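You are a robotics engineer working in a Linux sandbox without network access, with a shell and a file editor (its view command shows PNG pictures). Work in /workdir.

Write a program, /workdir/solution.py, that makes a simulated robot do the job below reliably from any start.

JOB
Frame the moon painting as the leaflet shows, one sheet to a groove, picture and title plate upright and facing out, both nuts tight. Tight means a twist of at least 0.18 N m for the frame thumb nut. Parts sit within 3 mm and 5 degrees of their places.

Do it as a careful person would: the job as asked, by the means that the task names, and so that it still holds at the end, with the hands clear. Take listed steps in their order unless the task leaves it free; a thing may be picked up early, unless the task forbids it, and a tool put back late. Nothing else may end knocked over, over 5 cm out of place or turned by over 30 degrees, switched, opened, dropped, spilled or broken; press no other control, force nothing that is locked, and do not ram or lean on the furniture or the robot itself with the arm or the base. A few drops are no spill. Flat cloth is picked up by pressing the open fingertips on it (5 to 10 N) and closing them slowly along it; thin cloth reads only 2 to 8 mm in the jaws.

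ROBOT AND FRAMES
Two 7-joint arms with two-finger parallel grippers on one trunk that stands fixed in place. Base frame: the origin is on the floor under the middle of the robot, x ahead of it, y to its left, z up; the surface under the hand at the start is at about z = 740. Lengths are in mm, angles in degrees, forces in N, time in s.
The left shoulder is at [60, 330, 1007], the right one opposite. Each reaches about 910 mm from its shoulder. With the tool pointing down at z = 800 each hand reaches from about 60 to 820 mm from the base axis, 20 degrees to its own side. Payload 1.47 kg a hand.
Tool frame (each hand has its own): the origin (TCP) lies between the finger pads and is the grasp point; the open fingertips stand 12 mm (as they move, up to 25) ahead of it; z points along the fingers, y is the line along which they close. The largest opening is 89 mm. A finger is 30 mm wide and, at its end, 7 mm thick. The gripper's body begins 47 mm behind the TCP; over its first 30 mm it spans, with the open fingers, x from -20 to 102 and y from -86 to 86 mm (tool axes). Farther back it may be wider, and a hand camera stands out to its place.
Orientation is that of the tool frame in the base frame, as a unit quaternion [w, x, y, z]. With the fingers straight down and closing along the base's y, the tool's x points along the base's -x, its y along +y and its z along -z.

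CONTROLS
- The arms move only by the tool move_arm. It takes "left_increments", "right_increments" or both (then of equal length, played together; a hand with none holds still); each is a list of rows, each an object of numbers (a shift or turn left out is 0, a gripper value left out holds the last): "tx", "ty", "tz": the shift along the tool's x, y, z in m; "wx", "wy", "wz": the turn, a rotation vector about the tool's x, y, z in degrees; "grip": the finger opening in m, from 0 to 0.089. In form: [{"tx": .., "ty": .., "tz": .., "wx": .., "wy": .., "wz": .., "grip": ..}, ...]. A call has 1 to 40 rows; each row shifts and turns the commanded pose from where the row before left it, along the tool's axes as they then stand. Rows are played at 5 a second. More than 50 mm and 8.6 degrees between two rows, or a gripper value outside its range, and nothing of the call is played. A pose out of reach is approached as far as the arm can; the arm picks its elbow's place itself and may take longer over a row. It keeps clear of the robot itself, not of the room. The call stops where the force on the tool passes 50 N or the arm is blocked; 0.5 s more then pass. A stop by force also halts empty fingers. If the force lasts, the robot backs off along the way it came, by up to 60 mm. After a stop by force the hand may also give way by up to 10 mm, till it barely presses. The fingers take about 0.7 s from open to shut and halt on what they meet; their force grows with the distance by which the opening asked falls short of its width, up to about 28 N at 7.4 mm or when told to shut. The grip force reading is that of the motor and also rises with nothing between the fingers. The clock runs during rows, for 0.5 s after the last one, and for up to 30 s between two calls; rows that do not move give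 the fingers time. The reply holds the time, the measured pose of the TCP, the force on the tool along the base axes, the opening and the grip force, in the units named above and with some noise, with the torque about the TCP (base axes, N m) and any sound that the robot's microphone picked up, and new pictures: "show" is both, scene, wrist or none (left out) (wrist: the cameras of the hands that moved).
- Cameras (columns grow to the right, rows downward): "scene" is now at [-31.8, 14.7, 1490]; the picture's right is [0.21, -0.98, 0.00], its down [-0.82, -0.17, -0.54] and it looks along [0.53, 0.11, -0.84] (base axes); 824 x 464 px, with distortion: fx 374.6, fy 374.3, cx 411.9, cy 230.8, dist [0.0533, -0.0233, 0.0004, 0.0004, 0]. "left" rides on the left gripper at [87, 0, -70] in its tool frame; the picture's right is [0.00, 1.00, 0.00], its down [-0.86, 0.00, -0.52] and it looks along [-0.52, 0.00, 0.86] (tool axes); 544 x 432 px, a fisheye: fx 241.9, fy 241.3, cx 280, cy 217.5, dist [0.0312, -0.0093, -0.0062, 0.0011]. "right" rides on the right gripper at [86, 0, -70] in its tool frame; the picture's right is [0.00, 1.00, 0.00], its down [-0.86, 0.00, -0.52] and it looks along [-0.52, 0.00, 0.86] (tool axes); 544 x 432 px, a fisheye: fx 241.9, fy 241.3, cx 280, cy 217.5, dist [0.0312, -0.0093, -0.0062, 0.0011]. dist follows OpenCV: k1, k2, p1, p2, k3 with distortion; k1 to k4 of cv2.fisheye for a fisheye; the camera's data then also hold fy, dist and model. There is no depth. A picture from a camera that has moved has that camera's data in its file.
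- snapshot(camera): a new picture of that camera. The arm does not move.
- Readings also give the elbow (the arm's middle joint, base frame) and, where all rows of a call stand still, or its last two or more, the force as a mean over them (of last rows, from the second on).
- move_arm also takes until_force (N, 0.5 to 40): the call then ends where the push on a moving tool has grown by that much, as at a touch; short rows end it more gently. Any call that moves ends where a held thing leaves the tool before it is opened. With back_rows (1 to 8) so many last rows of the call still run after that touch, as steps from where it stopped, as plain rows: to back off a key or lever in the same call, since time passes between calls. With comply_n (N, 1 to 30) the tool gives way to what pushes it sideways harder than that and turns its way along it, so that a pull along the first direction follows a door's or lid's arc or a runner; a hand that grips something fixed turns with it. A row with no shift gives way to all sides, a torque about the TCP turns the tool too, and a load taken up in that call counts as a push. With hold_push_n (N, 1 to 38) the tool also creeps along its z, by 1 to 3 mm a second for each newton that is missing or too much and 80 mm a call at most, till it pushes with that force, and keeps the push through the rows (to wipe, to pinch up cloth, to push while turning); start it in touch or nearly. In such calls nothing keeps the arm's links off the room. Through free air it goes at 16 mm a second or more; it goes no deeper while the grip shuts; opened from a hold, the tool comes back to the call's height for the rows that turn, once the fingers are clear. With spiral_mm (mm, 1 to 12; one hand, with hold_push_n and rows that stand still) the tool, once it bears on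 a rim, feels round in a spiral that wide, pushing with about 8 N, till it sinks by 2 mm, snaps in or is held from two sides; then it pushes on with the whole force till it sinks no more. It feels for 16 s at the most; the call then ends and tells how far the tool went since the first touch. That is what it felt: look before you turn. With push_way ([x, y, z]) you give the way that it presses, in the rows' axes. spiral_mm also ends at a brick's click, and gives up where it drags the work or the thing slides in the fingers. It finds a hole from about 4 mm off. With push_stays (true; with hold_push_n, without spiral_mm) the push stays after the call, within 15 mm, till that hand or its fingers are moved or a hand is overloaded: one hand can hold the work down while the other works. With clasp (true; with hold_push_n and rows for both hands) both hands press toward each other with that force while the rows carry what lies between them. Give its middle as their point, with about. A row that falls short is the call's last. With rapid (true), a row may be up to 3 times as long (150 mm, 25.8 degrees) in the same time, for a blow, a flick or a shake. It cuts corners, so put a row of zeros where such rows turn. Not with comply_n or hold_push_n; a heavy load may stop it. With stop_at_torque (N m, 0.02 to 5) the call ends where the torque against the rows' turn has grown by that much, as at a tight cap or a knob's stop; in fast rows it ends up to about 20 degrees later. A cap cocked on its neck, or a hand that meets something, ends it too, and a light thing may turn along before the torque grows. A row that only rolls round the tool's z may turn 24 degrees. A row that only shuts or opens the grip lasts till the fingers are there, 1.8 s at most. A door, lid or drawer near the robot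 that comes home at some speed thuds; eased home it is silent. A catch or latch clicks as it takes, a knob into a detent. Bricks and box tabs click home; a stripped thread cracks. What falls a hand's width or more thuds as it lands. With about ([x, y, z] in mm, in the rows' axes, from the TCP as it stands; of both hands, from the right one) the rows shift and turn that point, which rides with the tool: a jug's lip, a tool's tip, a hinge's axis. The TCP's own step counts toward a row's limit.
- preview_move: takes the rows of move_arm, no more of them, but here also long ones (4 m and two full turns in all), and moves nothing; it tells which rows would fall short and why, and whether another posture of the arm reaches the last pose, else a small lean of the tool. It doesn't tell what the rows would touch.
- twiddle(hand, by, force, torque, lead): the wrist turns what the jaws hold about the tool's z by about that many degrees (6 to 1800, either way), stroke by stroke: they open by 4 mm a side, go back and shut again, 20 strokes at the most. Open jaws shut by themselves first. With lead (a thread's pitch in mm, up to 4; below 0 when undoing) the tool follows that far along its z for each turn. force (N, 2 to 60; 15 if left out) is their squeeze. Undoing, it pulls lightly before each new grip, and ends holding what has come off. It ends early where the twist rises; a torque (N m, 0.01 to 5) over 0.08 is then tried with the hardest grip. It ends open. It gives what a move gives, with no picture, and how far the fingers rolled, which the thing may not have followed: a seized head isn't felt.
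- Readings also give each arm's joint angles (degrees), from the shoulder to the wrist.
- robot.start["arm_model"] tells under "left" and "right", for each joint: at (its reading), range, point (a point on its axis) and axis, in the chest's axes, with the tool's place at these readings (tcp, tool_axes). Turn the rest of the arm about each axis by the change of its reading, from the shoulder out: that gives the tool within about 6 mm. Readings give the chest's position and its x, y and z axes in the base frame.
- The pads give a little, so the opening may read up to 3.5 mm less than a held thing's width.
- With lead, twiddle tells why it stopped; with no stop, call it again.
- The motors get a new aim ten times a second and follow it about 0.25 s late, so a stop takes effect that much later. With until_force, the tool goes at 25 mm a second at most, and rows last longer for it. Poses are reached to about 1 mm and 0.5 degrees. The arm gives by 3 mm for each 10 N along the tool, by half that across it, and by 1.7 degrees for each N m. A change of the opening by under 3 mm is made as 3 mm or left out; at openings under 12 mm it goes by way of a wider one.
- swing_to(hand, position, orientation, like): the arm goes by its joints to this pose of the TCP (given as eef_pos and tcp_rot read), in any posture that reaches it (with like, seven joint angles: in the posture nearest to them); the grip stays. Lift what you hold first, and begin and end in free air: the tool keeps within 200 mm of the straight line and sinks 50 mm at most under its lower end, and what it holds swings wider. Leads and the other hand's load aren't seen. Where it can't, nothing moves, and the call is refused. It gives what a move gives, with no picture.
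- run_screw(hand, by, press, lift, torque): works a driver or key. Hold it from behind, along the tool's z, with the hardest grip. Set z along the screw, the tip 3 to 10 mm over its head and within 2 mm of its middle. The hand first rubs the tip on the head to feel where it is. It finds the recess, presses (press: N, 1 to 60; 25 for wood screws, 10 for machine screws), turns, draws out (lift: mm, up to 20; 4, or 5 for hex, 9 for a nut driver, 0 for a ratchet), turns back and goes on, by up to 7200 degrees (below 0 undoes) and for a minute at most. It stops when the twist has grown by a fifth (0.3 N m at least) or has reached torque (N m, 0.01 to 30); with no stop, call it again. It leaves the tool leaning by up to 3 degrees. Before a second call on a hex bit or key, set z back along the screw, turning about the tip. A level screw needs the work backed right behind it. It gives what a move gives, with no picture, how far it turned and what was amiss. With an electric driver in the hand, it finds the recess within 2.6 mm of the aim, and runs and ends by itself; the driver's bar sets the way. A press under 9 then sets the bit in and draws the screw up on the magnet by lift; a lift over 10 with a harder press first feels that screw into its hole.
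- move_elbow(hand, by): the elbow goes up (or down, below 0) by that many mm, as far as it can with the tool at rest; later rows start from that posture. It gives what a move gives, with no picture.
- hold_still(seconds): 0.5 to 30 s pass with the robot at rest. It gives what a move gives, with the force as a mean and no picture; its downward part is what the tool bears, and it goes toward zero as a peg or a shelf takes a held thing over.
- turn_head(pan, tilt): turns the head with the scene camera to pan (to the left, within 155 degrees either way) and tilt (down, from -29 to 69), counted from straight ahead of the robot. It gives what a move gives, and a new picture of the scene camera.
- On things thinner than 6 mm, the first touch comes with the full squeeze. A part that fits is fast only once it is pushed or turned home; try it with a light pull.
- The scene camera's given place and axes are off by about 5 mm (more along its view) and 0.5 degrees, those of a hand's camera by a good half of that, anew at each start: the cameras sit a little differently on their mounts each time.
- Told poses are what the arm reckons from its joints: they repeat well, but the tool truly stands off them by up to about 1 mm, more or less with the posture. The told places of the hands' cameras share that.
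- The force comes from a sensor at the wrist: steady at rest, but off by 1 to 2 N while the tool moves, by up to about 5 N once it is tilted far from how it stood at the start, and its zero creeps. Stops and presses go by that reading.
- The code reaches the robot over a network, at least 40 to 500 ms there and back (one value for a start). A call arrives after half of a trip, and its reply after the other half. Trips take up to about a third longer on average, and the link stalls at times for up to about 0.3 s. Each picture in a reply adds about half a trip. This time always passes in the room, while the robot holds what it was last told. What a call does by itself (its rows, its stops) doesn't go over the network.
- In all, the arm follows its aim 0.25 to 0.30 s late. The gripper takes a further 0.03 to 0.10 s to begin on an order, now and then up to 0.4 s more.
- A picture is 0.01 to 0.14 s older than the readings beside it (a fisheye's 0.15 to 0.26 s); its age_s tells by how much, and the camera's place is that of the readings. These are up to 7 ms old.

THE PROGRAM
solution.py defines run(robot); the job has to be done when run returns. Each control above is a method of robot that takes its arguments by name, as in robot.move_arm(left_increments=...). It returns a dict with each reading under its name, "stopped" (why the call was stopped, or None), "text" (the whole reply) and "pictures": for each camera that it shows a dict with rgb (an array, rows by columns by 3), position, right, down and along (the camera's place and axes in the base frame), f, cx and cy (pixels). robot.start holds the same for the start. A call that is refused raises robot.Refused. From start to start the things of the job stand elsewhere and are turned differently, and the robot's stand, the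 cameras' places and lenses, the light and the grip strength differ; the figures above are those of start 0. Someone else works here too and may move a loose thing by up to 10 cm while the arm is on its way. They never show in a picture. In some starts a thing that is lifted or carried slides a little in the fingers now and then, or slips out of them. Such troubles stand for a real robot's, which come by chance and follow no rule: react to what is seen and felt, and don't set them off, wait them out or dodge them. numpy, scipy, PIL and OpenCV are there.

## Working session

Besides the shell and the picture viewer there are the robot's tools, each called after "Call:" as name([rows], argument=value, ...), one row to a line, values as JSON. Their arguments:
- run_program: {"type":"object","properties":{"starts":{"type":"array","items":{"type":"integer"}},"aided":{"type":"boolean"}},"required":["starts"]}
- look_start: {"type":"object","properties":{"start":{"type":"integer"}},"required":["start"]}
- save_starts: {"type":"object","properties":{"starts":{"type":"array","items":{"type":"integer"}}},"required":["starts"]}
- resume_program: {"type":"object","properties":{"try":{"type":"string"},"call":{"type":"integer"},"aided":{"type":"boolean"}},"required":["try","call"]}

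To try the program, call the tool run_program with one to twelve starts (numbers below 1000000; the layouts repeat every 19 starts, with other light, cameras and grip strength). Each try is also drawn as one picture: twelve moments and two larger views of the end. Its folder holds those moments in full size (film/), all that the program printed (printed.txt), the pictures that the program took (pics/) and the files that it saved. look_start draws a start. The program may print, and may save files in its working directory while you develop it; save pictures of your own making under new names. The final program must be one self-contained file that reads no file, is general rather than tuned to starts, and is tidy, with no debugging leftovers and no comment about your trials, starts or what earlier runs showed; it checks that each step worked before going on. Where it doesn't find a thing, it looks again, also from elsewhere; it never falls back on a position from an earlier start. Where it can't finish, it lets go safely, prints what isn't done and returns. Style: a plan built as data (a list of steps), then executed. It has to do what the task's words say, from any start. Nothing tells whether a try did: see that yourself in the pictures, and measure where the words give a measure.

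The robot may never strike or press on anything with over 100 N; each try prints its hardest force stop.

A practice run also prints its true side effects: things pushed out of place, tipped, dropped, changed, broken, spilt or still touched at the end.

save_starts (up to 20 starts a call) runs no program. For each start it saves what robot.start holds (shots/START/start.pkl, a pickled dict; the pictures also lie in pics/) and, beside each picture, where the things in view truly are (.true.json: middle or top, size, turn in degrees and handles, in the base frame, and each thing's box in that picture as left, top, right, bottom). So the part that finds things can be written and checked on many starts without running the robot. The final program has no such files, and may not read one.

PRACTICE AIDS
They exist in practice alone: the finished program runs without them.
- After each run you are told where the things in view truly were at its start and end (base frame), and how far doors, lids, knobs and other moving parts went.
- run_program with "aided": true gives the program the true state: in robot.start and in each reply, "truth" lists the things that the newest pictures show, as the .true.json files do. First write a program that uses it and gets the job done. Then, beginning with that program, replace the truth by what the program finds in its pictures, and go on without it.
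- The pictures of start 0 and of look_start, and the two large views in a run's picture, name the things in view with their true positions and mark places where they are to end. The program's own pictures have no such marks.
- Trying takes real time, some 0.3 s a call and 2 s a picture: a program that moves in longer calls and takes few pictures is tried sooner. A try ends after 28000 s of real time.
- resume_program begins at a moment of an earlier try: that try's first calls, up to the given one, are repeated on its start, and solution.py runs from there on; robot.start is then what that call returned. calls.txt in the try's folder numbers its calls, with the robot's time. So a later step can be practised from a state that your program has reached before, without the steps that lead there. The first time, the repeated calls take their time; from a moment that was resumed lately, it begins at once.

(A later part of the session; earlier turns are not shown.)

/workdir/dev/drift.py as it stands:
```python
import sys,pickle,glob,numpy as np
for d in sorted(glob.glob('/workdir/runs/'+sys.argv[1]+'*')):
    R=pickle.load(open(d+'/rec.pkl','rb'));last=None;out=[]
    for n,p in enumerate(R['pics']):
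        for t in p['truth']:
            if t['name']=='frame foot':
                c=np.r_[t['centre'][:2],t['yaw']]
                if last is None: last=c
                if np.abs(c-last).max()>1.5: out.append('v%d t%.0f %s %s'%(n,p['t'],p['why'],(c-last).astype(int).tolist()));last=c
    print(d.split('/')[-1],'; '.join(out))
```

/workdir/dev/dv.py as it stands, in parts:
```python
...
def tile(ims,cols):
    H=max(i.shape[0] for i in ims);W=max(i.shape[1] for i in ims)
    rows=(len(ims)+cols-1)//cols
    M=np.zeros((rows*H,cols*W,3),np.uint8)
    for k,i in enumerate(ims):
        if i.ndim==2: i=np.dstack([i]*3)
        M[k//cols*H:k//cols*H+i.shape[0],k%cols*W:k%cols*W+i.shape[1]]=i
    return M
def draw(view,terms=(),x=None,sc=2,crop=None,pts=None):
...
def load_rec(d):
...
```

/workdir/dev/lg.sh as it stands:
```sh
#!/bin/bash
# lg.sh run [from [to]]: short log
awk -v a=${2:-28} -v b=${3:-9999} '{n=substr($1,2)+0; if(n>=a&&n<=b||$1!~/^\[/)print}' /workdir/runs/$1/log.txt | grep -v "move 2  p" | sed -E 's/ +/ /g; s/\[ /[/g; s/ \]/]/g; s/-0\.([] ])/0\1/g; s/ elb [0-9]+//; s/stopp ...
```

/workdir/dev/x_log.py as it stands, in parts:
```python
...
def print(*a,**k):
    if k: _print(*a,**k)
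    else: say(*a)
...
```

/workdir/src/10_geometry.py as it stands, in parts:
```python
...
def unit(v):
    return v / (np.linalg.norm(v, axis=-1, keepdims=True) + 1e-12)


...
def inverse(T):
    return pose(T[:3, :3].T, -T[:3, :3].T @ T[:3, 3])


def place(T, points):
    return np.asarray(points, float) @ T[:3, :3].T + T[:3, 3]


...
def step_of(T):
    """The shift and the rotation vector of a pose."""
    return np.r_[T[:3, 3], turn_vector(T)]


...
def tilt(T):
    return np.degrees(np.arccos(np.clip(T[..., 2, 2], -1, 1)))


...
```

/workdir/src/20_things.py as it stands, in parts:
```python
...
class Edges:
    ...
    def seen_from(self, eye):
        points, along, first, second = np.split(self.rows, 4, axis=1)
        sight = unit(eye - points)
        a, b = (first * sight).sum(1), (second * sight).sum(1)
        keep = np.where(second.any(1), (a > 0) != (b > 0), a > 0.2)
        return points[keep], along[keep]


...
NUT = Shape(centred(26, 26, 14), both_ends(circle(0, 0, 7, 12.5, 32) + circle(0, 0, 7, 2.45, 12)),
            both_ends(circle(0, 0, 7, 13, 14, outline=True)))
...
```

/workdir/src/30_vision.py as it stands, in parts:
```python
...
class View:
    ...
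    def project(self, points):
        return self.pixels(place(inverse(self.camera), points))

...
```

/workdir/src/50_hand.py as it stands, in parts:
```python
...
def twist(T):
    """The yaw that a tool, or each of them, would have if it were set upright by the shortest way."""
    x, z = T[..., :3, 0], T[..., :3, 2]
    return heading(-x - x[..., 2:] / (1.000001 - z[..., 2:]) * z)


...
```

```bash
cd /workdir && cat src/30_vision* src/35_board*
```

```text
# ---------------------------------------------------------------- pictures and the edge fit

class View:
    """A picture with its camera. For a hand's camera, tool is the hand's pose and mount the camera's on it."""

    def __init__(self, picture, mount=None, opening=None):
        self.picture = picture
        axes = np.array([picture['right'], picture['down'], picture['along']], float).T
        self.told = pose(Rotation.from_matrix(axes).as_matrix(), picture['position'])
        self.mount, self.opening = mount, opening
        self.tool = None if mount is None else self.told @ inverse(mount.told)
        self.rgb = np.ascontiguousarray(picture['rgb'], np.uint8)
        self.lab = cv2.cvtColor(self.rgb.astype(np.float32) / 255, cv2.COLOR_RGB2Lab)
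        self.valid = self.clear_pixels()
        self.blockers = [] if mount is None else [box.at(self.tool) for box in finger_boxes(opening)]

    @property
    def camera(self):
        return self.told if self.mount is None else self.told @ self.mount.error

    @property
    def eye(self):
        return self.camera[:3, 3]

    def clear_pixels(self):
        """The pixels that show the room: inside the lens's circle and not on the gripper's body."""
        height, width = self.rgb.shape[:2]
        v, u = np.mgrid[:height, :width]
        clear = (u > 2) & (v > 2) & (u < width - 3) & (v < height - 3)
        if self.mount is not None:
            clear &= np.hypot(u - self.picture['cx'], v - self.picture['cy']) < 1.08 * self.picture['f']
            clear &= v < self.picture['cy'] + 0.58 * self.picture['f']
        return clear.astype(np.uint8)

    def pixels(self, q):
        """Where points given in the camera's frame lie in the picture."""
        p, k = self.picture, self.picture['dist']
        if p['model'] == 'fisheye':
            r = np.hypot(q[..., 0], q[..., 1]) + 1e-9
            theta = np.minimum(np.arctan2(r, q[..., 2]), 1.45)
            t = theta * theta
            scale = theta * (1 + t * (k[0] + t * (k[1] + t * (k[2] + t * k[3])))) / r
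            x, y = q[..., 0] * scale, q[..., 1] * scale
        else:
            depth = np.maximum(q[..., 2], 1.0)
            a, b = np.clip(q[..., 0] / depth, -1.6, 1.6), np.clip(q[..., 1] / depth, -1.2, 1.2)
            t = a * a + b * b
            scale = 1 + t * (k[0] + t * (k[1] + t * k[4]))
            x = a * scale + 2 * k[2] * a * b + k[3] * (t + 2 * a * a)
            y = b * scale + k[2] * (t + 2 * b * b) + 2 * k[3] * a * b
        return np.stack([p['f'] * x + p['cx'], p['fy'] * y + p['cy']], -1)

    def project(self, points):
        return self.pixels(place(inverse(self.camera), points))

    def without(self, boxes):
        """A mask of the pixels that show neither the fingers nor any of the boxes."""
        clear = self.valid.copy()
        for box in (*self.blockers, *boxes):
            outline = self.project(box.grown(1).skin(max(8.0, box.half.max() / 4)))
            cv2.fillConvexPoly(clear, cv2.convexHull(outline.round().astype(np.int32)), 0)
        return clear

    def shows(self, points, blockers=()):
        """Which of the points lie in plain view."""
        seen = sample(self.valid, self.project(points), cv2.INTER_NEAREST) > 0
        for box in (*self.blockers, *blockers):
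            seen &= ~box.hides(self.eye, points)
        return seen


class Mount:
    """Where a hand's camera is told to sit on the tool, and by how much it is found to be off."""

    def __init__(self, tool, picture):
        self.told = inverse(tool) @ View(picture).told
        self.error = np.eye(4)


def sample(image, pixels, method=cv2.INTER_LINEAR):
    """The image's values at any array of pixel positions, zero outside it."""
    shape, width = pixels.shape[:-1], 1024
    flat = pixels.reshape(-1, 2).astype(np.float32)
    padded = np.vstack([flat, np.zeros((width - len(flat) % width, 2), np.float32)])
    values = cv2.remap(image, padded.reshape(-1, width, 2), None, method)
    return values.reshape(-1, *image.shape[2:])[:len(flat)].reshape(shape + image.shape[2:])


class Term:
    """Edges to be matched in one view. where(x) is the thing's pose in the camera's frame for the unknowns x."""

    def __init__(self, view, edges, where, blockers=(), weight=1.0, colour=(1.0, 2.0, 1.5), least=1.0):
        self.view, self.edges, self.where, self.blockers = view, edges, where, blockers
        self.weight, self.colour, self.least = weight, np.float32(colour), least
        self.points = self.normals = self.found = self.strength = None

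    def match(self, x, reach):
        """Look for the picture's edge across each model edge, up to reach pixels away."""
        view, T = self.view, self.where(x)
        points, along = self.edges.seen_from(inverse(T)[:3, 3])
        keep = view.shows(place(view.camera @ T, points), self.blockers)
        self.points, along = points[keep], along[keep]
        centres = view.pixels(place(T, self.points))
        along = unit(view.pixels(place(T, self.points + 0.2 * along)) - centres)
        self.normals = along[:, ::-1] * (1, -1)
        steps = np.arange(-reach - 1.0, reach + 1.01, 0.5)
        spots = centres[:, None] + steps[:, None] * self.normals[:, None]
        profile = sum(sample(view.lab, spots + d * along[:, None]) for d in (-1.5, -0.5, 0.5, 1.5)) / 4
        slope = np.linalg.norm((profile[:, 3:] - profile[:, :-3]) * self.colour, axis=2) / 1.5
        slope = np.concatenate([slope[:, :1], (slope[:, 1:] + slope[:, :-1]) / 2, slope[:, -1:]], 1)
        steps = steps[1:-1]
        peak = (slope[:, 1:-1] >= slope[:, :-2]) & (slope[:, 1:-1] > slope[:, 2:])
        merit = peak * np.minimum(slope[:, 1:-1], 8 + 0.2 * slope[:, 1:-1]) / (1 + (steps[1:-1] / reach) ** 2)
        best, rows = merit.argmax(1) + 1, np.arange(len(centres))
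        before, at, after = (slope[rows, best + d] for d in (-1, 0, 1))
        offset = steps[best] + 0.25 * np.clip((before - after) / np.minimum(before - 2 * at + after, -1e-6), -1, 1)
        self.found = centres + offset[:, None] * self.normals
        self.strength = np.clip((at - self.least) / (3 * self.least), 0, 1) * (merit.max(1, initial=0) > 0)

    def misses(self, x):
        return ((self.view.pixels(place(self.where(x), self.points)) - self.found) * self.normals).sum(1)


class Fit:
    """The unknowns x that lay the terms' edges on those of the pictures. spread is their likely size."""

    def __init__(self, terms, spread, reaches=(8, 5, 3, 2, 2)):
        spread = np.asarray(spread, float)
        self.terms, self.x = terms, np.zeros(len(spread))
        for reach in reaches:
            for term in terms:
                term.match(self.x, reach)
            slopes = np.vstack([self.slopes(term) for term in terms])
            trust = np.concatenate([term.strength * term.weight for term in terms])
            misses, start = np.concatenate([term.misses(self.x) for term in terms]), self.x
            for scale in (0.6 * reach, 0.35 * reach, 0.25 * reach, 0.25 * reach):
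                weights = trust / (1 + ((misses + slopes @ (self.x - start)) / scale) ** 2) ** 2 / (1 + scale) ** 2
                normal = slopes.T @ (slopes * weights[:, None]) + np.diag(spread ** -2.0)
                self.x = start - np.linalg.solve(normal, slopes.T @ (weights * misses) + start / spread ** 2)
        self.doubt = np.sqrt(np.diag(np.linalg.inv(normal)))
        self.hits = [term.strength * (np.abs(term.misses(self.x)) < 0.9) for term in terms]
        self.count = sum(len(hits) for hits in self.hits)
        self.support = float(sum(hits.sum() for hits in self.hits) / max(self.count, 1))

    def slopes(self, term):
        base, T = term.misses(self.x), term.where(self.x)
        slopes = np.zeros((len(base), len(self.x)))
        for i, step in enumerate(np.eye(len(self.x)) * 0.01):
            if not np.array_equal(term.where(self.x + step), T):
                slopes[:, i] = (term.misses(self.x + step) - base) / 0.01
        return slopes


# ---------------------------------------------------------------- finding the board

def find_board(views):
    """The board's rough pose: the rectangle that is least warm against the table round it. None if there is none."""
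    points = grid(np.arange(-100, 1000, 4), np.arange(-900, 1000, 4), [TABLE_HEIGHT - BOARD.low[2]])[:, :, 0]
    total, count = np.zeros((2, *points.shape[:2]), np.float32)
    for view in views:
        rgb = sample(view.rgb, view.project(points)) + 4.0
        seen = view.shows(points)
        total += seen * np.clip((rgb[..., 0] - rgb[..., 2]) / rgb.sum(2), -0.05, 0.25)
        count += seen
    patch = grid(np.arange(-400, 401, 4), np.arange(-460, 461, 4), [0])[:, :, 0]
    best = (0.04, None)
    for yaw in range(-30, 31):
        off = (np.abs(place(turn(Z, -yaw), patch)) - BOARD.half)[..., :2].max(2)
        rings = [np.float32((off * side > 2) & (off * side < 16)) for side in (1, -1)]
        (outside, seen_out), (inside, seen_in) = (
            [cv2.filter2D(np.float32(plan), -1, ring / ring.sum(), borderType=cv2.BORDER_CONSTANT)
             for plan in (total / np.maximum(count, 1), count > 0)] for ring in rings)
        score = (outside / (seen_out + 0.01) - inside / (seen_in + 0.01)) * np.minimum(seen_out, seen_in)
        where = np.unravel_index(score.argmax(), score.shape)
        if score[where] > best[0]:
            best = (score[where], level(*points[where], yaw))
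    return best[1]


def calibrate(views, board):
    """Fit the board, the foot and the mounts of the hand cameras to the views. Gives the two poses and the support."""
    mounts = list(dict.fromkeys(view.mount for view in views))
    first_view = 7 + 6 * len(mounts)

    def camera(x, number):
        view = views[number]
        own, slip = 7 + 6 * mounts.index(view.mount), first_view + 3 * number
        return shift(*x[slip:slip + 3]) @ view.camera @ nudge(x[own:own + 6])

    foot = board @ FOOT_ON_BOARD
    for reaches in ((14, 10, 6, 4), (8, 5, 3), (3, 2, 2)):
        standing = [FOOT.at(foot)] + [SHEET.at(board @ shift(*stand, 56)).grown(5) for stand in SHEET_STANDS]
        terms = []
        for number, view in enumerate(views):
            terms.append(Term(view, BOARD.edges, lambda x, n=number: inverse(camera(x, n)) @ board @ level(*x[:4]), standing))
            if reaches[0] < 10:
                terms.append(Term(view, FOOT.edges, lambda x, n=number: inverse(camera(x, n)) @ foot @ level(*x[4:6], x[2], x[6]),
                                  standing[1:]))
        fit = Fit(terms, [10, 10, 4, 2, 5, 5, 2] + [3, 3, 3, 0.4, 0.4, 0.4] * len(mounts) + [0.7] * 3 * len(views), reaches)
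        for number, mount in enumerate(mounts):
            mount.error = mount.error @ nudge(fit.x[7 + 6 * number:13 + 6 * number])
        board = board @ level(*fit.x[:4])
        foot = board @ FOOT_ON_BOARD if reaches[0] >= 10 else foot @ level(*fit.x[4:6], fit.x[2], fit.x[6])
    return board, foot, fit.support
```

```bash
cd /workdir && cat src/40_search* src/45_parts*
```

```text
# ---------------------------------------------------------------- searching for loose things by colour

def tints(view, board):
    """Each pixel's redness, yellowness and lightness, relative to the board's colour in this picture."""
    points = place(board, grid(np.arange(-150, 151, 10), np.arange(-390, 391, 10), [0]).reshape(-1, 3))
    logs = np.log(cv2.GaussianBlur(view.rgb.astype(np.float32), (0, 0), 0.6) + 6)
    seen = sample(logs, view.project(points[view.shows(points)]))
    if len(seen) < 20:
        seen = logs[view.valid > 0]
    warmth = seen[:, 0] - seen[:, 1]
    red, green, blue = np.moveaxis(logs - np.median(seen[warmth <= np.percentile(warmth, 60)], 0), 2, 0)
    return red - green, green - blue, green


def walnut(redness, yellowness, lightness):
    brown = ramp(redness, 0.06, 0.13) * ramp(redness - yellowness, -0.05, 0.01) * ramp(lightness, 0.25, 0.08)
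    return np.maximum(brown, ramp(lightness, -0.8, -1.2) * ramp(redness, 0.0, 0.08))


def brass(redness, yellowness, lightness):
    return np.maximum(ramp(yellowness - 1.5 * redness, 0.04, 0.2), 0.6 * ramp(lightness - redness, 0.4, 0.55))


def paper(redness, yellowness, lightness):
    return ramp(lightness, 0.05, 0.25) * ramp(redness + yellowness, 0.33, 0.24)


class Search:
    """Where a colour shows in the views. The known boxes are left out, and nothing can lie in a solid one."""

    def __init__(self, views, colour, board, known=(), solid=()):
        self.views, self.board, self.known, self.maps = views, board, [*known, *solid], []
        self.chance = np.random.default_rng(0)
        for view in views:
            clear = view.without(known)
            self.maps.append(np.dstack([colour(*tints(view, board)) * clear, clear]).astype(np.float32))

    def share(self, points):
        """For each point, the share of the views that show the colour there."""
        total = sum(sample(image, view.project(points)) for view, image in zip(self.views, self.maps))
        return total[..., 0] / (total[..., 1] + 0.3)

    def contrast(self, edges, poses, depth):
        """For each pose of a shape, how much more of the colour lies just inside its outline than outside."""
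        points, _, first, second = np.split(edges.rows, 4, axis=1)
        out = depth * unit(first + second)
        turns, centres = poses[:, :3, :3], poses[:, :3, 3]
        probes = np.float32(np.stack([points - out, points + out])[:, None] @ turns.transpose(0, 2, 1) + centres[:, None])
        total, count = np.zeros((2, len(poses)))
        for view, image in zip(self.views, self.maps):
            eyes = ((view.eye - centres)[:, None] @ turns)[:, 0]
            a, b = (eyes @ normal.T > (normal * points).sum(1) for normal in (first, second))
            i, j = np.nonzero(a != b)
            inside, outside = sample(image, view.project(probes[:, i, j]))
            weight = inside[:, 1] * (200 / np.linalg.norm(eyes, axis=1))[i]
            total += np.bincount(i, weight * (inside[:, 0] - outside[:, 0] - 0.3 * (1 - outside[:, 1])), len(poses))
            count += np.bincount(i, weight, len(poses))
        return total / (count + 0.25 * len(points))

    def climb(self, shape, poses, spread, depth):
        """The pose of most contrast that random steps from these lead to, with that contrast."""
        def merits(depth):
            overlap = -clearance(poses, [shape], self.known, 0) if self.known else 0
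            return self.contrast(shape.outline, poses, depth) - ramp(overlap, 4, 20)

        for scale in (1.0, 0.8, 0.6, 0.45, 0.3, 0.2, 0.15):
            poses = poses[np.repeat(np.argsort(-merits(max(depth * scale, 2.5)))[:int(3 + 22 * scale)], 16)]
            steps = self.chance.normal(0, scale, (len(poses), 6)) * spread * (np.arange(len(poses)) % 16 > 0)[:, None]
            poses = poses @ [nudge(step) for step in steps]
        scores = merits(2.5)
        return float(scores.max()), poses[scores.argmax()]

    def best_poses(self, shape, region, count):
        """Poses of a shape near the places in the region that are fullest of the colour, the best first."""
        half = shape.half
        cell, levers = 0.7 * min(half.min(), 6.0), np.sqrt(half @ half - half ** 2)
        points = place(region.T, grid(*[np.arange(a, b, cell) for a, b in zip(region.low, region.high)]))
        weights = ndimage.uniform_filter(self.share(points) ** 4, 3).astype(float).clip(0)
        for box in self.known:
            weights[weights > 0] *= box.gap(points[weights > 0]) > 5
        found = []
        while len(found) < count and weights.max() > 0.03:
            away = np.linalg.norm(points - points[np.unravel_index(weights.argmax(), weights.shape)], axis=-1)
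            near = away < half.max() + 10
            poses = np.tile(np.eye(4), (1500, 1, 1))
            poses[:, :3, 3] = self.chance.choice(points[near], 1500, p=weights[near] / weights[near].sum())
            poses[:, :3, :3] = Rotation.random(1500, self.chance).as_matrix()
            for up, resting in enumerate(np.split(poses[:600], 3)):
                yaws = Rotation.from_rotvec(self.chance.uniform(0, 6.3, (200, 1)) * Z).as_matrix()
                resting[:, :3, :3] = yaws @ np.roll(np.eye(3), 2 - up, 0)
                resting[:, 2, 3] = self.board[2, 3] + half[up]
            found.append(self.climb(shape, poses, np.r_[2 + half / 7, 290 / levers], min(0.6 * half.min(), 6.0)))
            weights[(shape.at(found[-1][1]).gap(points) < 12) | (away < 20)] = 0
        return sorted(found, key=lambda entry: -entry[0])


def find_leaflet(views, board):
    """The pose of the leaflet, which stands beyond the board. None if it is not seen."""
    search = Search(views, paper, board)
    places = grid(np.arange(170, 430, 20), np.arange(-300, 301, 30), [BOARD.low[2]], np.arange(-40, 41, 10)).reshape(-1, 4)
    score, T = search.climb(LEAFLET, board @ [level(*where) for where in places], vec(8, 12, 0, 0, 0, 4), 20)
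    return T if score > 0.15 else None


# ---------------------------------------------------------------- locating the parts

def locate(edges, T, views, blockers, spread, reaches=(8, 5, 3, 2, 2), pivot=None):
    """The pose near T that lays the edges on those of the views, and the fit.

    spread tells how far it may be off: shifts and turns in the pivot's frame, else in the room's axes.
    """
    pivot = pose(None, T[:3, 3]) if pivot is None else pivot
    rest, slips = inverse(pivot) @ T, len(views) > 1

    def in_view(number):
        seen = inverse(views[number].camera) @ pivot
        return lambda x: seen @ nudge(x[:6] + (np.r_[x[6 + 3 * number:9 + 3 * number], 0, 0, 0] if slips else 0)) @ rest

    terms = [Term(view, edges, in_view(number), blockers) for number, view in enumerate(views)]
    fit = Fit(terms, [*spread] + [0.5] * 3 * len(views) * slips, reaches)
    return pivot @ nudge(fit.x[:6]) @ rest, fit


def at_height(T, z, eye):
    """The pose slid along the line of sight to a height. One view tells a small thing's distance poorly."""
    return pose(T[:3, :3], eye + (T[:3, 3] - eye) * (z - eye[2]) / (T[2, 3] - eye[2]))


def nearest_views(views, T, count):
    views = [view for view in views if view.shows(T[None, :3, 3])[0]]
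    return sorted(views, key=lambda view: distance(view.camera, T))[:count]


def laid_flat(shape, T, board):
    """The pose next to T in which the shape lies on a face, on the board or on the table beside it."""
    up = 2 if shape is NUT or shape is RAIL else int(np.abs(T[2, :3]).argmax())
    way = T[:3, up] * np.sign(T[2, up])
    flat = turn(unit(np.cross(way, Z)), np.degrees(np.arccos(min(way[2], 1.0)))) @ pose(T[:3, :3])
    on_board = (np.abs(BOARD.at(board).local(T[:3, 3]))[:2] < BOARD.high[:2]).all()
    return shift(T[0, 3], T[1, 3], board[2, 3] + shape.half[up] + (0 if on_board else BOARD.low[2])) @ flat


def pin_down(shape, rough, views, blockers, board):
    """The exact pose of a loose part and its support. It lies flat unless the views speak against that."""
    flat, fit = locate(shape.edges, laid_flat(shape, rough, board), views, blockers, (4, 4, 0.5, 0.2, 0.2, 8))
    best = (flat, fit.support, fit.support + 0.08)
    if fit.support < 0.85:
        if shape is NUT:
            starts = [pose(None, rough[:3, 3]) @ turn(Z, yaw) @ turn(Y, lean) for yaw in range(0, 360, 45) for lean in (25, 50, 75)]
        else:
            starts = [rough @ turn(axis, by) for axis, by in ((Z, 0), (Z, 30), (Z, -30), (Z, 90), (X, 10), (X, -10), (Y, 10), (Y, -10))]
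        for start in starts:
            T, fit = locate(shape.edges, start, views, blockers, (4, 4, 4, 8, 8, 8), (6, 4, 3, 2, 2))
            if fit.support > best[2]:
                best = (T, fit.support, fit.support)
    return best[:2]


def ribbing(views, T, face, blockers):
    """How strongly a face of a side (+1 or -1 along its x) is striped by grooves. None if it is not seen."""
    across = np.arange(-13, 13, 0.5)
    points = place(T, grid([12.5 * face], across, np.arange(-48, 49, 4))[0])
    wave = np.exp(2j * np.pi * across / (GROOVES[0] - GROOVES[1])) * np.hanning(len(across))
    strengths = []
    for view in views:
        pixels = view.project(points)
        seen = view.shows(points, blockers).all(0) & (face * unit(view.eye - points[0]) @ T[:3, 0] > 0.2)
        along = unit(np.gradient(pixels[0], axis=0))[:, ::-1] * (1, -1)
        seen &= np.abs(((pixels[-1] - pixels[0]) * along).sum(1)) > 14
        if seen.sum() > 5:
            shade = np.log(sample(view.rgb.mean(2, dtype=np.float32), pixels[:, seen]) + 8).mean(1)
            strengths.append(abs((shade - shade.mean()) @ wave) / np.abs(wave).sum())
    return float(np.mean(sorted(strengths)[-2:])) if strengths else None
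```

```bash
cd /workdir && python3 dev/drift.py 030; grep -n "TAKE nut" runs/030_start46/log.txt | cut -c1-120; grep -n "TAKE nut" runs/030_start44/log.txt | cut -c1-120
```

```text
030_start38 
030_start39 v16 t146 line_up [-3, 3, -2]
030_start40 
030_start42 v56 t672 check [1, 2, 0]
030_start43 
030_start44 v19 t207 check [2, 1, 1]; v51 t482 check [6, 3, 4]
030_start46 v64 t582 check [12, 3, 8]
030_start50 
030_start53 
030_start54 v77 t945 attempt [1, 2, 0]
144:[223] TAKE nut left pitch 0 w 26 cost 0.0 at [-39.2 156.3   6.9] tilt 0 to [ 38.9  83.9 155. ] cpu 39
179:[279] TAKE nut left pitch 0 w 26 cost 0.0 at [147.   97.4   7. ] tilt 0 to [ 62.  -78.1 155.2] cpu 43
129:[181] TAKE nut left pitch 0 w 26 cost 0.0 at [-49.4 162.1   7.2] tilt 0 to [ 38.6  84.1 155. ] cpu 32
```

```bash
cd /workdir && W=170 dev/lg.sh 030_start46 228 250; echo; W=170 dev/lg.sh 030_start44 186 205
```

```text
[228] t545 l move 7 until_=5 p [342.1 313.7 778.7] F [-0.1 0.1 0.4] T [-0.02, -0.01, -0.02] op 46.0 
[229] sight NUT v [62] sup 0.84 n 44 d [0.3 -1.5 -0.2] 0.0 err [0.5 -2.3 -0.3] tilt 0.0/0
[234] foot/line_up FOOT v [63] sup 0.92 n 166 d [-0.3 -0.3 0.2] 0.0 err [-0.5 -1.2 0.] tilt 0.0/0
[234] held v 63 sup 0.73 n 44 x1 d [1.1 0.2 0] [0. 0.5 0] err [-0.6 1.5 -1.5] tilt 0.5/1
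[235] t560 l move 6 until_=3.5 p [420.1 241.5 931.4] F [0.2 0.5 0.1] T [-0.02, 0.0, -0.02] op 25.7 row 6: TOUCH 
[236] t562 l move 3 hold_p=8 p [420.5 241.7 931.] F [-2.6 2.4 7.6] T [0.03, 0.12, -0.02] op 25.7 
[237] t578 l move 3 hold_p=6 spiral=2.5 p [420.3 246. 925.9] F [1.6 8.6 4.3] T [0.09, 0.07, -0.03] op 25.7 
[237] LOWER nut True aim [0. 0.] at [0.4 4.4 -1.1] turn [0. -0.4 1.3]
[240] foot/check FOOT v [64] sup 0.17 n 161 d [0.2 -0.5 0] 0.9 err [-10.4 -4.6 2.9] tilt 0.0/0
[240] foot/check FOOT v [64] sup 0.11 n 218 d [1.3 0.4 0] 0.5 err [14.4 0.6 2.9] tilt 0.0/0
[240] foot/check FOOT v [64] sup 0.12 n 220 d [0.3 0.2 0.] 0.3 err [14.7 0.8 2.9] tilt 0.0/0
[240] SAY left nut: the foot is not where it was; looking again.

[187] t444 l move 7 until_=5 p [434. 325.9 777.7] F [-0.5 0.5 0.] T [-0.08, -0.1, 0.01] op 46.4 
[188] sight NUT v [49] sup 0.75 n 44 d [0.1 -1. -0.1] 0.0 err [0.3 -1.4 -1.6] tilt 0.0/0
[193] foot/line_up FOOT v [50] sup 0.85 n 173 d [-0.2 -0.2 0.1] 0.1 err [0.7 -0.5 -1.5] tilt 0.0/0
[193] held v 50 sup 0.68 n 44 x1 d [-0.7 0.1 0] [0 0.5 0] err [0.7 1.5 -2.7] tilt 0.5/0
[194] t460 l move 6 until_=3.5 p [523.2 247.8 930.4] F [0. 0.8 -0.2] T [-0.08, -0.01, 0.0] op 25.6 row 6: TOUCH 
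[195] t461 l move 3 hold_p=8 p [523.5 248.2 930.1] F [-4.3 2.5 8.3] T [-0.02, 0.05, 0.01] op 25.6 
[196] t478 l move 3 hold_p=6 spiral=2.5 p [523.3 252.7 925.5] F [-4. 5. 7.5] T [-0.02, -0.04, -0.02] op 25.6 
[196] LOWER nut True aim [0. 0] at [0.9 5.1 -0.3] turn [0.2 -0.4 -0.3]
[199] foot/check FOOT v [51] sup 0.19 n 194 d [0.8 0.6 0.] 0.6 err [-2.5 -1.9 1.4] tilt 0.0/0
[199] foot/check FOOT v [51] sup 0.22 n 236 d [-4. -0.9 0] 0.4 
[199] foot/check FOOT v [51] sup 0.32 n 233 d [-1.1 -0.2 0] 0.6 
[199] SAY left nut: the foot is not where it was; looking again.
```

```bash
cd /workdir && for d in runs/030_start*; do echo $d; W=140 dev/lg.sh $(basename $d) | awk '/TAKE nut/{p=1} /TAKE (plate|side|rail)/{p=0} p&&/TAKE|sight NUT|held v|line_up|LOWER|hold_p/' | sed -E 's/tilt [0-9.]+\/[0-9]+//; s/cpu.*//; s/ sup [0-9.]+ n [0-9]+//; s/op 2.*//; s/turn.*//' | cut -c1-100; done 2>/dev/null | head -120
```

```text
runs/030_start38
[229] TAKE nut left pitch 0 w 26 cost 0.0 at [-72.1 133.8 7.1] tilt 0 to [39.2 85.2 155.1] 
[232] sight NUT v [67] d [-0.5 -0.1 0] 0.0 err [-0.3 0.4 -0.3] 
[235] sight NUT v [68] d [-0.1 -0.4 -0.2] 0.0 err [-0.4 0. -0.5] 
[240] foot/line_up FOOT v [69] d [-0.5 0.1 0.1] 0.0 err [0.1 0.2 -0.3] 
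[240] held v 69 x1 d [-0.2 0.4 0.] [0 -0.3 0.] err [-0.9 0.7 -0.6] 
[242] t706 l move 3 hold_p=8 p [428.9 173. 927.3] F [-2.6 -0.1 1.3] T [0.01, -0.1, 0.02] 
[242] LOWER nut True aim [0. 0.] at [-0.7 -0.4 -0.3] 
[256] TAKE nut right pitch 0 w 26 cost 0.0 at [92.7 -190.9 6.9] tilt 0 to [39. -82.1 155.2] 
[260] sight NUT v [73] d [0.2 -0.5 0.] 0.0 err [-0.5 -2. -0.5] 
[263] sight NUT v [74] d [-0.6 -0.3 -0.1] 0.0 err [-1.1 -2.3 -0.6] 
[268] foot/line_up FOOT v [75] d [-0.4 -0.2 0.4] 0.2 err [0.2 -0.8 0] 
[268] held v 75 x1 d [1.7 -0.1 0] [0 0.5 0.] err [1.1 -2.3 -1.5] 
[269] LOWER nut True aim [0. 0.] at [0.7 0.1 0.2] 
runs/030_start39
runs/030_start40
runs/030_start42
[204] TAKE nut left pitch 0 w 26 cost 0.0 at [-21.1 174.5 7.1] tilt 0 to [38.4 83.8 155.1] 
[208] sight NUT v [53] d [0.2 -0.9 0.1] 0.0 err [0.3 -0.1 -0.6] 
[211] sight NUT v [54] d [-0.1 -0.7 -0.1] 0.0 err [0.2 -0.8 -0.8] 
[216] foot/line_up FOOT v [55] d [0.2 -0.8 0.1] 0.1 err [0.1 -0.7 -0.8] 
[216] held v 55 x1 d [-0.3 0.6 0] [0 -0.1 0] err [-0.5 -1.1 -0.3] 
[218] t649 l move 3 hold_p=8 p [474.5 194.7 931.1] F [-3. 2. 8.] T [0.07, 0.03, -0.01] 
[219] t666 l move 3 hold_p=6 spiral=2.5 p [471.8 194.9 927.2] F [3.7 5.7 5.] T [0.13, -0.14, 0.0] 
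[219] LOWER nut True aim [0 0] at [-1.5 1.1 0.7] 
[233] TAKE nut right pitch -15 w 26 cost 0.7 at [-172.4 -139.5 -2.1] tilt 19 to [38.9 -81.4 155.2] 
[237] sight NUT v [59] d [-0.6 0.9 -0.4] 0.2 err [-0.3 1.8 0.6] 
[240] sight NUT v [60] d [0.3 -0.1 0.2] 0.2 err [-0.3 1.7 1.2] 
[284] TAKE nut left pitch -15 w 26 cost 1.4 at [-172.9 -122.7 -4.8] tilt 0 to [39.3 -80.1 155.4] 
[287] sight NUT v [77] d [0.9 -0.4 0] 0.0 err [0.7 0.3 -0.7] 
[290] sight NUT v [78] d [-0.6 0 0.] 0.0 err [0.2 0.3 -0.6] 
[295] foot/line_up FOOT v [79] d [-0.2 -0.5 0.1] 0.6 err [-0.6 0.2 -0.7] 
[295] held v 79 x1 d [0.2 0.3 0.1] [0 0 0] err [-0.2 0.4 -0.7] 
[296] LOWER nut True aim [0 0.] at [0.7 -0.2 0.9] 
runs/030_start43
[244] TAKE nut left pitch 0 w 26 cost 0.0 at [-62.9 145.8 7.1] tilt 0 to [38.4 83.3 154.9] 
[247] sight NUT v [69] d [-0.2 -0.9 0.] 0.0 err [-0.6 -0.5 -0.2] 
[250] sight NUT v [70] d [-1.1 0.1 -0.2] 0.0 err [-1.7 -0.4 -0.4] 
[256] foot/line_up FOOT v [71] d [-0.4 -0.3 -0.1] 0.0 err [-1. -0.2 -0.5] 
[256] held v 71 x1 d [1.2 -0.1 0] [0 0.4 0.] err [1. 1.6 -1.1] 
[257] LOWER nut True aim [0. 0.] at [0.3 0.3 0.9] 
[271] TAKE nut left pitch 30 w 26 cost 1.4 at [-166.4 -14.7 -1.4] tilt 75 to [37.6 -84.4 155.1] 
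[273] sight NUT v [75] d [-0.3 0. 0.] 1.0 err [-0.6 -0.2 -2.7] 
[276] sight NUT v [76] d [-0.3 0 0.2] 1.7 err [-0.9 -0.2 -2.5] 
[281] foot/line_up FOOT v [77] d [1.2 0.5 0.6] 0.6 err [0.3 -0.5 0.3] 
[281] held v 77 x1 d [0 -0.2 0.] [0 -0.3 0.] err [2.7 1.7 -0.3] 
[283] t862 l move 3 hold_p=8 p [451.2 -1.6 934.4] F [-1.9 2.4 8.6] T [0.16, 0.0, 0.07] 
[284] t879 l move 3 hold_p=6 spiral=2.5 p [452.9 0.1 929.] F [-1.6 2.6 6.2] T [0.13, 0.09, 0.06] 
[284] LOWER nut True aim [0. 0.] at [2. 0.8 -1.1] 
runs/030_start44
[181] TAKE nut left pitch 0 w 26 cost 0.0 at [-49.4 162.1 7.2] tilt 0 to [38.6 84.1 155.] 
[185] sight NUT v [48] d [-0.2 -0.2 0.] 0.0 err [0.2 -0.4 -1.5] 
[188] sight NUT v [49] d [0.1 -1. -0.1] 0.0 err [0.3 -1.4 -1.6] 
[193] foot/line_up FOOT v [50] d [-0.2 -0.2 0.1] 0.1 err [0.7 -0.5 -1.5] 
[193] held v 50 x1 d [-0.7 0.1 0] [0 0.5 0] err [0.7 1.5 -2.7] 
[195] t461 l move 3 hold_p=8 p [523.5 248.2 930.1] F [-4.3 2.5 8.3] T [-0.02, 0.05, 0.01] 
[196] t478 l move 3 hold_p=6 spiral=2.5 p [523.3 252.7 925.5] F [-4. 5. 7.5] T [-0.02, -0.04, -0.02]
[196] LOWER nut True aim [0. 0] at [0.9 5.1 -0.3] 
runs/030_start46
[223] TAKE nut left pitch 0 w 26 cost 0.0 at [-39.2 156.3 6.9] tilt 0 to [38.9 83.9 155.] 
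[226] sight NUT v [61] d [0.2 -0.1 0.1] 0.0 err [0.2 -0.8 -0.1] 
[229] sight NUT v [62] d [0.3 -1.5 -0.2] 0.0 err [0.5 -2.3 -0.3] 
[234] foot/line_up FOOT v [63] d [-0.3 -0.3 0.2] 0.0 err [-0.5 -1.2 0.] 
[234] held v 63 x1 d [1.1 0.2 0] [0. 0.5 0] err [-0.6 1.5 -1.5] 
[236] t562 l move 3 hold_p=8 p [420.5 241.7 931.] F [-2.6 2.4 7.6] T [0.03, 0.12, -0.02] 
[237] t578 l move 3 hold_p=6 spiral=2.5 p [420.3 246. 925.9] F [1.6 8.6 4.3] T [0.09, 0.07, -0.03] 
[237] LOWER nut True aim [0. 0.] at [0.4 4.4 -1.1] 
[279] TAKE nut left pitch 0 w 26 cost 0.0 at [147. 97.4 7.] tilt 0 to [62. -78.1 155.2] 
[281] sight NUT v [79] d [-1. 0.6 0] 0.0 err [-0.9 0.1 -0.1] 
[284] sight NUT v [80] d [-0.4 0.3 -0.2] 0.0 err [-1.3 0.4 -0.3] 
[289] foot/line_up FOOT v [81] d [-0.1 0.2 0] 0.1 err [-0.4 0. -0.2] 
[289] held v 81 x1 d [0.2 0.3 0.] [0. 0.1 0] err [-1.6 -2.4 -1.2] 
[290] LOWER nut True aim [0 0.] at [0 -0.5 0.3] 
runs/030_start50
runs/030_start53
[198] TAKE nut left pitch 0 w 26 cost 0.0 at [-34. -142.7 7.] tilt 0 to [40.1 83.8 155.] 
[201] sight NUT v [51] d [2.8 -0.2 0.1] 0.0 err [0.5 -0.1 0] 
[204] sight NUT v [52] d [0.4 1.1 0] 0.0 err [1. 1. -0.2] 
[210] foot/line_up FOOT v [53] d [-0.6 -0.7 0] 0.0 err [0.3 0.9 -0.1] 
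[210] held v 53 x1 d [1. 0.5 0] [0. -0.3 0.] err [-1.5 -0.9 -1.5] 
[212] t464 l move 3 hold_p=8 p [476.1 183. 926.5] F [-0.3 -2. 2.4] T [-0.04, 0.06, -0.02] 
[212] LOWER nut True aim [0. 0.] at [-0.2 -1. -1.2] 
runs/030_start54
[279] TAKE nut left pitch 0 w 26 cost 0.0 at [-109. 166.3 7.1] tilt 0 to [40. 84.7 155.1] 
[282] sight NUT v [71] d [-0.1 -0.3 -0.1] 0.0 err [-0.6 1.2 -0.3] 
[285] sight NUT v [72] d [-0.8 0.6 -0.1] 0.0 err [-1.4 1.8 -0.2] 
[291] foot/line_up FOOT v [73] d [-0.7 -0.5 0.2] 0.5 err [-0.9 0.4 -0.1] 
[291] held v 73 x1 d [1.2 0.6 0.] [0. 0.4 0] err [-2.5 1.7 -1.2] 
[293] foot/line_up FOOT v [74] d [0.3 0 0.2] 0.2 err [-0.6 0.3 -0.1] 
[293] held v 74 x1 d [0. 0.2 0.] [0 0.4 0.] err [-1.7 1. -0.5] 
[294] LOWER nut True aim [0. 0] at [-0.5 -1.1 -0.1] 
[308] TAKE nut left pitch 15 w 26 cost 0.7 at [-171.8 104.3 -2.6] tilt 26 to [39.9 -82.2 155.1] 
[310] sight NUT v [78] d [-0.1 -0.2 0.1] 0.1 err [-0.6 0.4 0.3] 
[313] sight NUT v [79] d [0.2 -0.3 0] 0.3 err [-0.5 0. 0.2] 
[318] foot/line_up FOOT v [80] d [0.8 0. 0.1] 0.3 err [0.6 0.5 -0.2] 
[318] held v 80 x1 d [-0.5 0.7 0.1] [0 0.2 0] err [-0.3 0. 0.6] 
[319] LOWER nut True aim [0 0.] at [0.5 0 1.1] 
```

```bash
cd /workdir && cat > /tmp/a.py <<'E'
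exec(open('/workdir/dev/dv.py').read())
ims=[]
for d,ns in (('030_start46',(62,63)),('030_start44',(49,50)),('030_start42',(54,55))):
    R=load_rec(d)
    for n in ns:
        v=R['V'][n];r=[r for r in R['rec'] if r['name']=='NUT' and r['views']==[n]][-1]
        p,_=NUT.edges.seen_from(place(inverse(r['R']),v.eye));p=place(r['R'],p)
        c=v.project(r['R'][:3,3])
        ims.append(draw(v,sc=4,pts=p,crop=(int(c[0])-55,int(c[1])-45,int(c[0])+55,int(c[1])+60)))
        print(d,n,(inverse(v.tool)@r['R'])[:3,3],(inverse(v.tool)@r['T'])[:3,3],step_of(v.mount.error))
cv2.imwrite('/tmp/m.png',tile([ims[i] for i in (0,2,4,1,3,5)],3))
E
python3 /tmp/a.py
```

```text
030_start46 62 [-0.06  0.38 20.08] [ 1.42  0.33 19.92] [-1.19  0.76  0.56  0.07  0.08  0.13]
030_start46 63 [-0.46  0.2  20.83] [-0.78 -0.   19.99] [-1.19  0.76  0.56  0.07  0.08  0.13]
030_start44 49 [-1.85 -0.67 20.48] [-0.89 -0.68 20.35] [ 2.11  0.99  2.98 -0.24 -0.16 -0.2 ]
030_start44 50 [-2.21  0.06 20.61] [-1.31  0.   20.39] [ 2.11  0.99  2.98 -0.24 -0.16 -0.2 ]
030_start42 54 [-0.77  0.21 20.48] [-0.12  0.31 20.37] [-3.11 -4.08  0.42  0.08 -0.12  0.42]
030_start42 55 [-0.46  0.57 20.16] [-0.24 -0.   20.28] [-3.11 -4.08  0.42  0.08 -0.12  0.42]
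```

View /tmp/m.png

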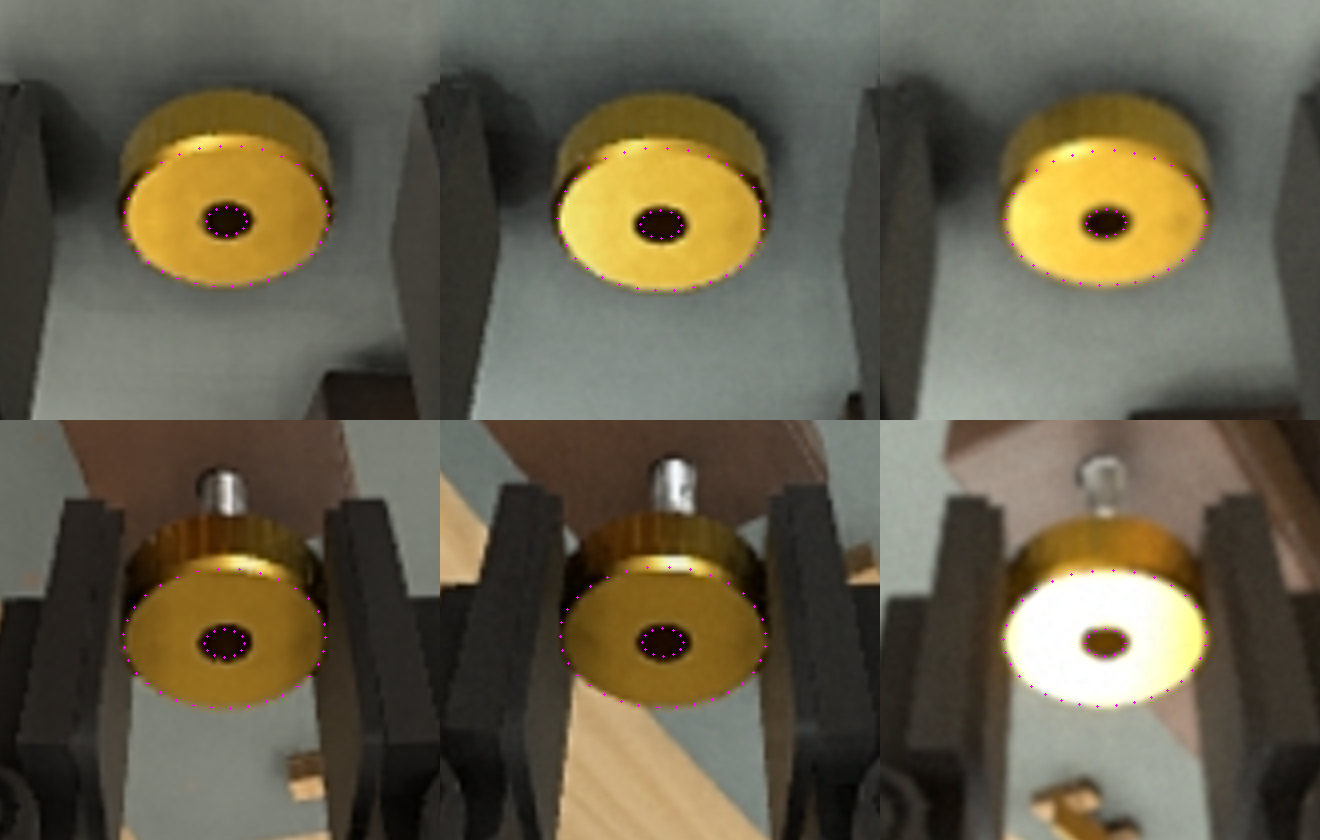

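```bash
cd /workdir && cat > /tmp/a.py <<'E'
exec(open('/workdir/dev/dv.py').read())
np.set_printoptions(precision=1)
for d in (38,42,43,44,46,53,54):
    R=load_rec('030_start%d'%d)
    for r in R['rec']:
        if r['name']!='NUT' or r['who'] not in('sight','sight_held') or tilt(r['R'])>3: continue
        v=R['V'][r['views'][0]]
        ts=[t for t in v.truth if 'nut' in t['name'] and np.linalg.norm(r['R'][:3,3]-t['centre'])<10]
        if not ts: continue
        c=np.array(ts[0]['centre'],float);I=inverse(v.tool)
        a,b=place(I,c),(I@r['R'])[:3,3];e=place(I,v.eye);s=unit(b-e);n=np.cross(s,Y)
        print(d,v.n,v.hand[0],r['who'][:7].ljust(7),'true',a,'fit',b,'prior',(I@r['T'])[:3,3],'across %.1f along %.1f'%((b-a)@n,(b-a)@s),'tw %.0f'%twist(v.tool))
E
python3 /tmp/a.py | sed -E 's/ +/ /g; s/\[ /[/g'; python3 - <<'E'
exec(open('/workdir/dev/dv.py').read())
R=load_rec('030_start46');print([t for t in R['V'][63].truth if 'nut' in t['name']])
E
```

```text
38 67 l sight true [1.1 0.4 70.6] fit [1.1 -0.2 70.9] prior [1.5 0. 70.9] across -0.1 along 0.3 tw -145
38 68 l sight true [0.9 -0. 20.3] fit [0.6 -0.3 20.8] prior [0.9 -0.6 20.7] across -0.1 along 0.6 tw -145
38 69 l sight_h true [1.1 0.2 20.2] fit [0. 0.4 20.9] prior [0.1 0. 20.9] across 0.4 along 1.2 tw 135
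38 73 r sight true [2.6 -0.9 72.1] fit [0.8 0.1 72.6] prior [1.1 -0.4 72.6] across 1.4 along 1.3 tw -133
38 74 r sight true [3.1 -0.2 20.5] fit [0.7 0.5 21.1] prior [1.3 0.8 21. ] across 1.4 along 2.1 tw -133
38 75 r sight_h true [2.1 0.8 20.8] fit [-0.3 -0.1 22.3] prior [-1.1 0. 21.3] across 0.8 along 2.7 tw -44
42 53 l sight true [-0.5 0. 71.3] fit [-0.6 0.3 71.9] prior [0.2 0.1 72. ] across -0.2 along 0.6 tw -88
42 54 l sight true [0. 0.1 19.7] fit [-0.8 0.2 20.5] prior [-0.1 0.3 20.4] across 0.0 along 1.1 tw -88
42 55 l sight_h true [0.7 0.5 19.9] fit [-0.5 0.6 20.2] prior [-0.2 -0. 20.3] across 0.7 along 1.0 tw -120
42 77 l sight true [-11.4 1.4 71.3] fit [-10.8 1.1 72.1] prior [-11.7 0.7 71.9] across -0.9 along 0.3 tw -179
42 78 l sight true [-1. 1.2 25.9] fit [-1. 0.9 26.5] prior [-0.5 0.9 26.7] across -0.4 along 0.4 tw -179
42 79 l sight_h true [-0.2 0.5 26.4] fit [-0.7 0.3 26.9] prior [-0.9 0. 26.8] across 0.0 along 0.8 tw 151
43 69 l sight true [1.5 -0.3 73.1] fit [0.9 0.3 73.3] prior [1.2 -0.6 73.3] across 0.4 along 0.5 tw 179
43 70 l sight true [1.2 -1.5 21. ] fit [-0.5 -1.1 21.4] prior [0.6 -1. 21.2] across 1.0 along 1.4 tw 179
43 71 l sight_h true [2.1 -0.2 20.8] fit [0.2 -0.2 22. ] prior [-0.2 -0. 21.1] across 0.6 along 2.1 tw 59
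43 77 l sight_h true [1.9 -0.3 24.3] fit [-0.7 -0.2 26.1] prior [-0.7 0. 26. ] across 0.8 along 3.1 tw 30
44 48 l sight true [-1. -1. 70.] fit [-1.5 -0.9 71.5] prior [-1.2 -0.7 71.5] across -0.4 along 1.5 tw -84
44 49 l sight true [-0.4 -0.8 18.9] fit [-1.9 -0.7 20.5] prior [-0.9 -0.7 20.3] across -0.1 along 2.2 tw -84
44 50 l sight_h true [-0.6 0. 17.9] fit [-2.2 0.1 20.6] prior [-1.3 0. 20.4] across -0.7 along 3.1 tw 62
46 61 l sight true [1.9 0.5 71.2] fit [1. 0.5 71.4] prior [1.2 0.3 71.4] across 0.6 along 0.6 tw -80
46 62 l sight true [2.3 0.3 19.7] fit [-0.1 0.4 20.1] prior [1.4 0.3 19.9] across 1.5 along 1.9 tw -80
46 63 l sight_h true [0.8 -0.8 19.4] fit [-0.5 0.2 20.8] prior [-0.8 -0. 20. ] across -0.0 along 2.0 tw 75
46 79 l sight true [0.7 -0.5 71.4] fit [-0.1 -0.2 71.6] prior [1.1 -0.1 71.5] across 0.6 along 0.5 tw 153
46 80 l sight true [1. -0.7 20.3] fit [-0.4 -0.5 20.5] prior [0.2 -0.4 20.4] across 0.8 along 1.1 tw 153
46 81 l sight_h true [1.9 0.2 20. ] fit [-0.9 0.3 21.2] prior [-0.9 0. 20.9] across 1.3 along 2.9 tw -127
53 51 l sight true [0.3 -1.5 71.7] fit [0.2 -2. 71.7] prior [1. 0.7 71.8] across 0.1 along 0.1 tw 67
53 52 l sight true [0.9 0.6 20.6] fit [-0.4 0.1 20.7] prior [0.7 0.1 20.7] across 0.8 along 1.1 tw 67
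53 53 l sight_h true [2.4 1.4 19.5] fit [0.9 0.5 21.1] prior [0.1 -0. 20.8] across 0.0 along 2.1 tw -118
54 71 l sight true [1.7 0.7 71.9] fit [0.4 0.7 72.1] prior [0.1 0.5 72. ] across 1.0 along 0.9 tw 118
54 72 l sight true [1.4 0.8 20.9] fit [-0.8 1.2 21.1] prior [0.1 0.8 21. ] across 1.5 along 1.7 tw 118
54 73 l sight_h true [3.3 1.6 20.1] fit [0.5 0.6 21.3] prior [-0. 0. 20.6] across 1.3 along 2.8 tw 165
54 74 l sight_h true [2.7 1.4 20.4] fit [0.8 0.8 20.9] prior [1.1 0.6 20.6] across 1.0 along 1.7 tw 165
54 80 l sight_h true [-0.1 1. 24.1] fit [-0.4 0.7 23.5] prior [-0.1 -0. 23.6] across 0.5 along -0.3 tw -105
[{'name': 'frame thumb nut', 'centre': [420.0, 240.0, 923.0], 'size': [26.0, 26.0, 14.0], 'yaw': 43.0, 'tilt': 1, 'foot_top_z': [915.0, 930.0]}, {'name': 'frame thumb nut', 'centre': [528.0, 256.0, 759.0], 'size': [26.0, 26.0, 14.0], 'yaw': 143.0, 'tilt': 0, 'foot_top_z': [752.0, 766.0]}]
```

```bash
cd /workdir && ls runs/030_start46 runs/030_start46/film; cat runs/030_start46/printed.txt | head -20
```

```text
runs/030_start46:
all.txt
calls.txt
film
film.png
log.txt
pics
printed.txt
rec.pkl
solution.py

runs/030_start46/film:
00_0s.png
01_36s.png
02_61s.png
03_114s.png
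04_168s.png
05_211s.png
06_303s.png
07_381s.png
08_526s.png
09_783s.png
10_926s.png
11_1101s.png
left nut: the foot is not where it was; looking again.
```

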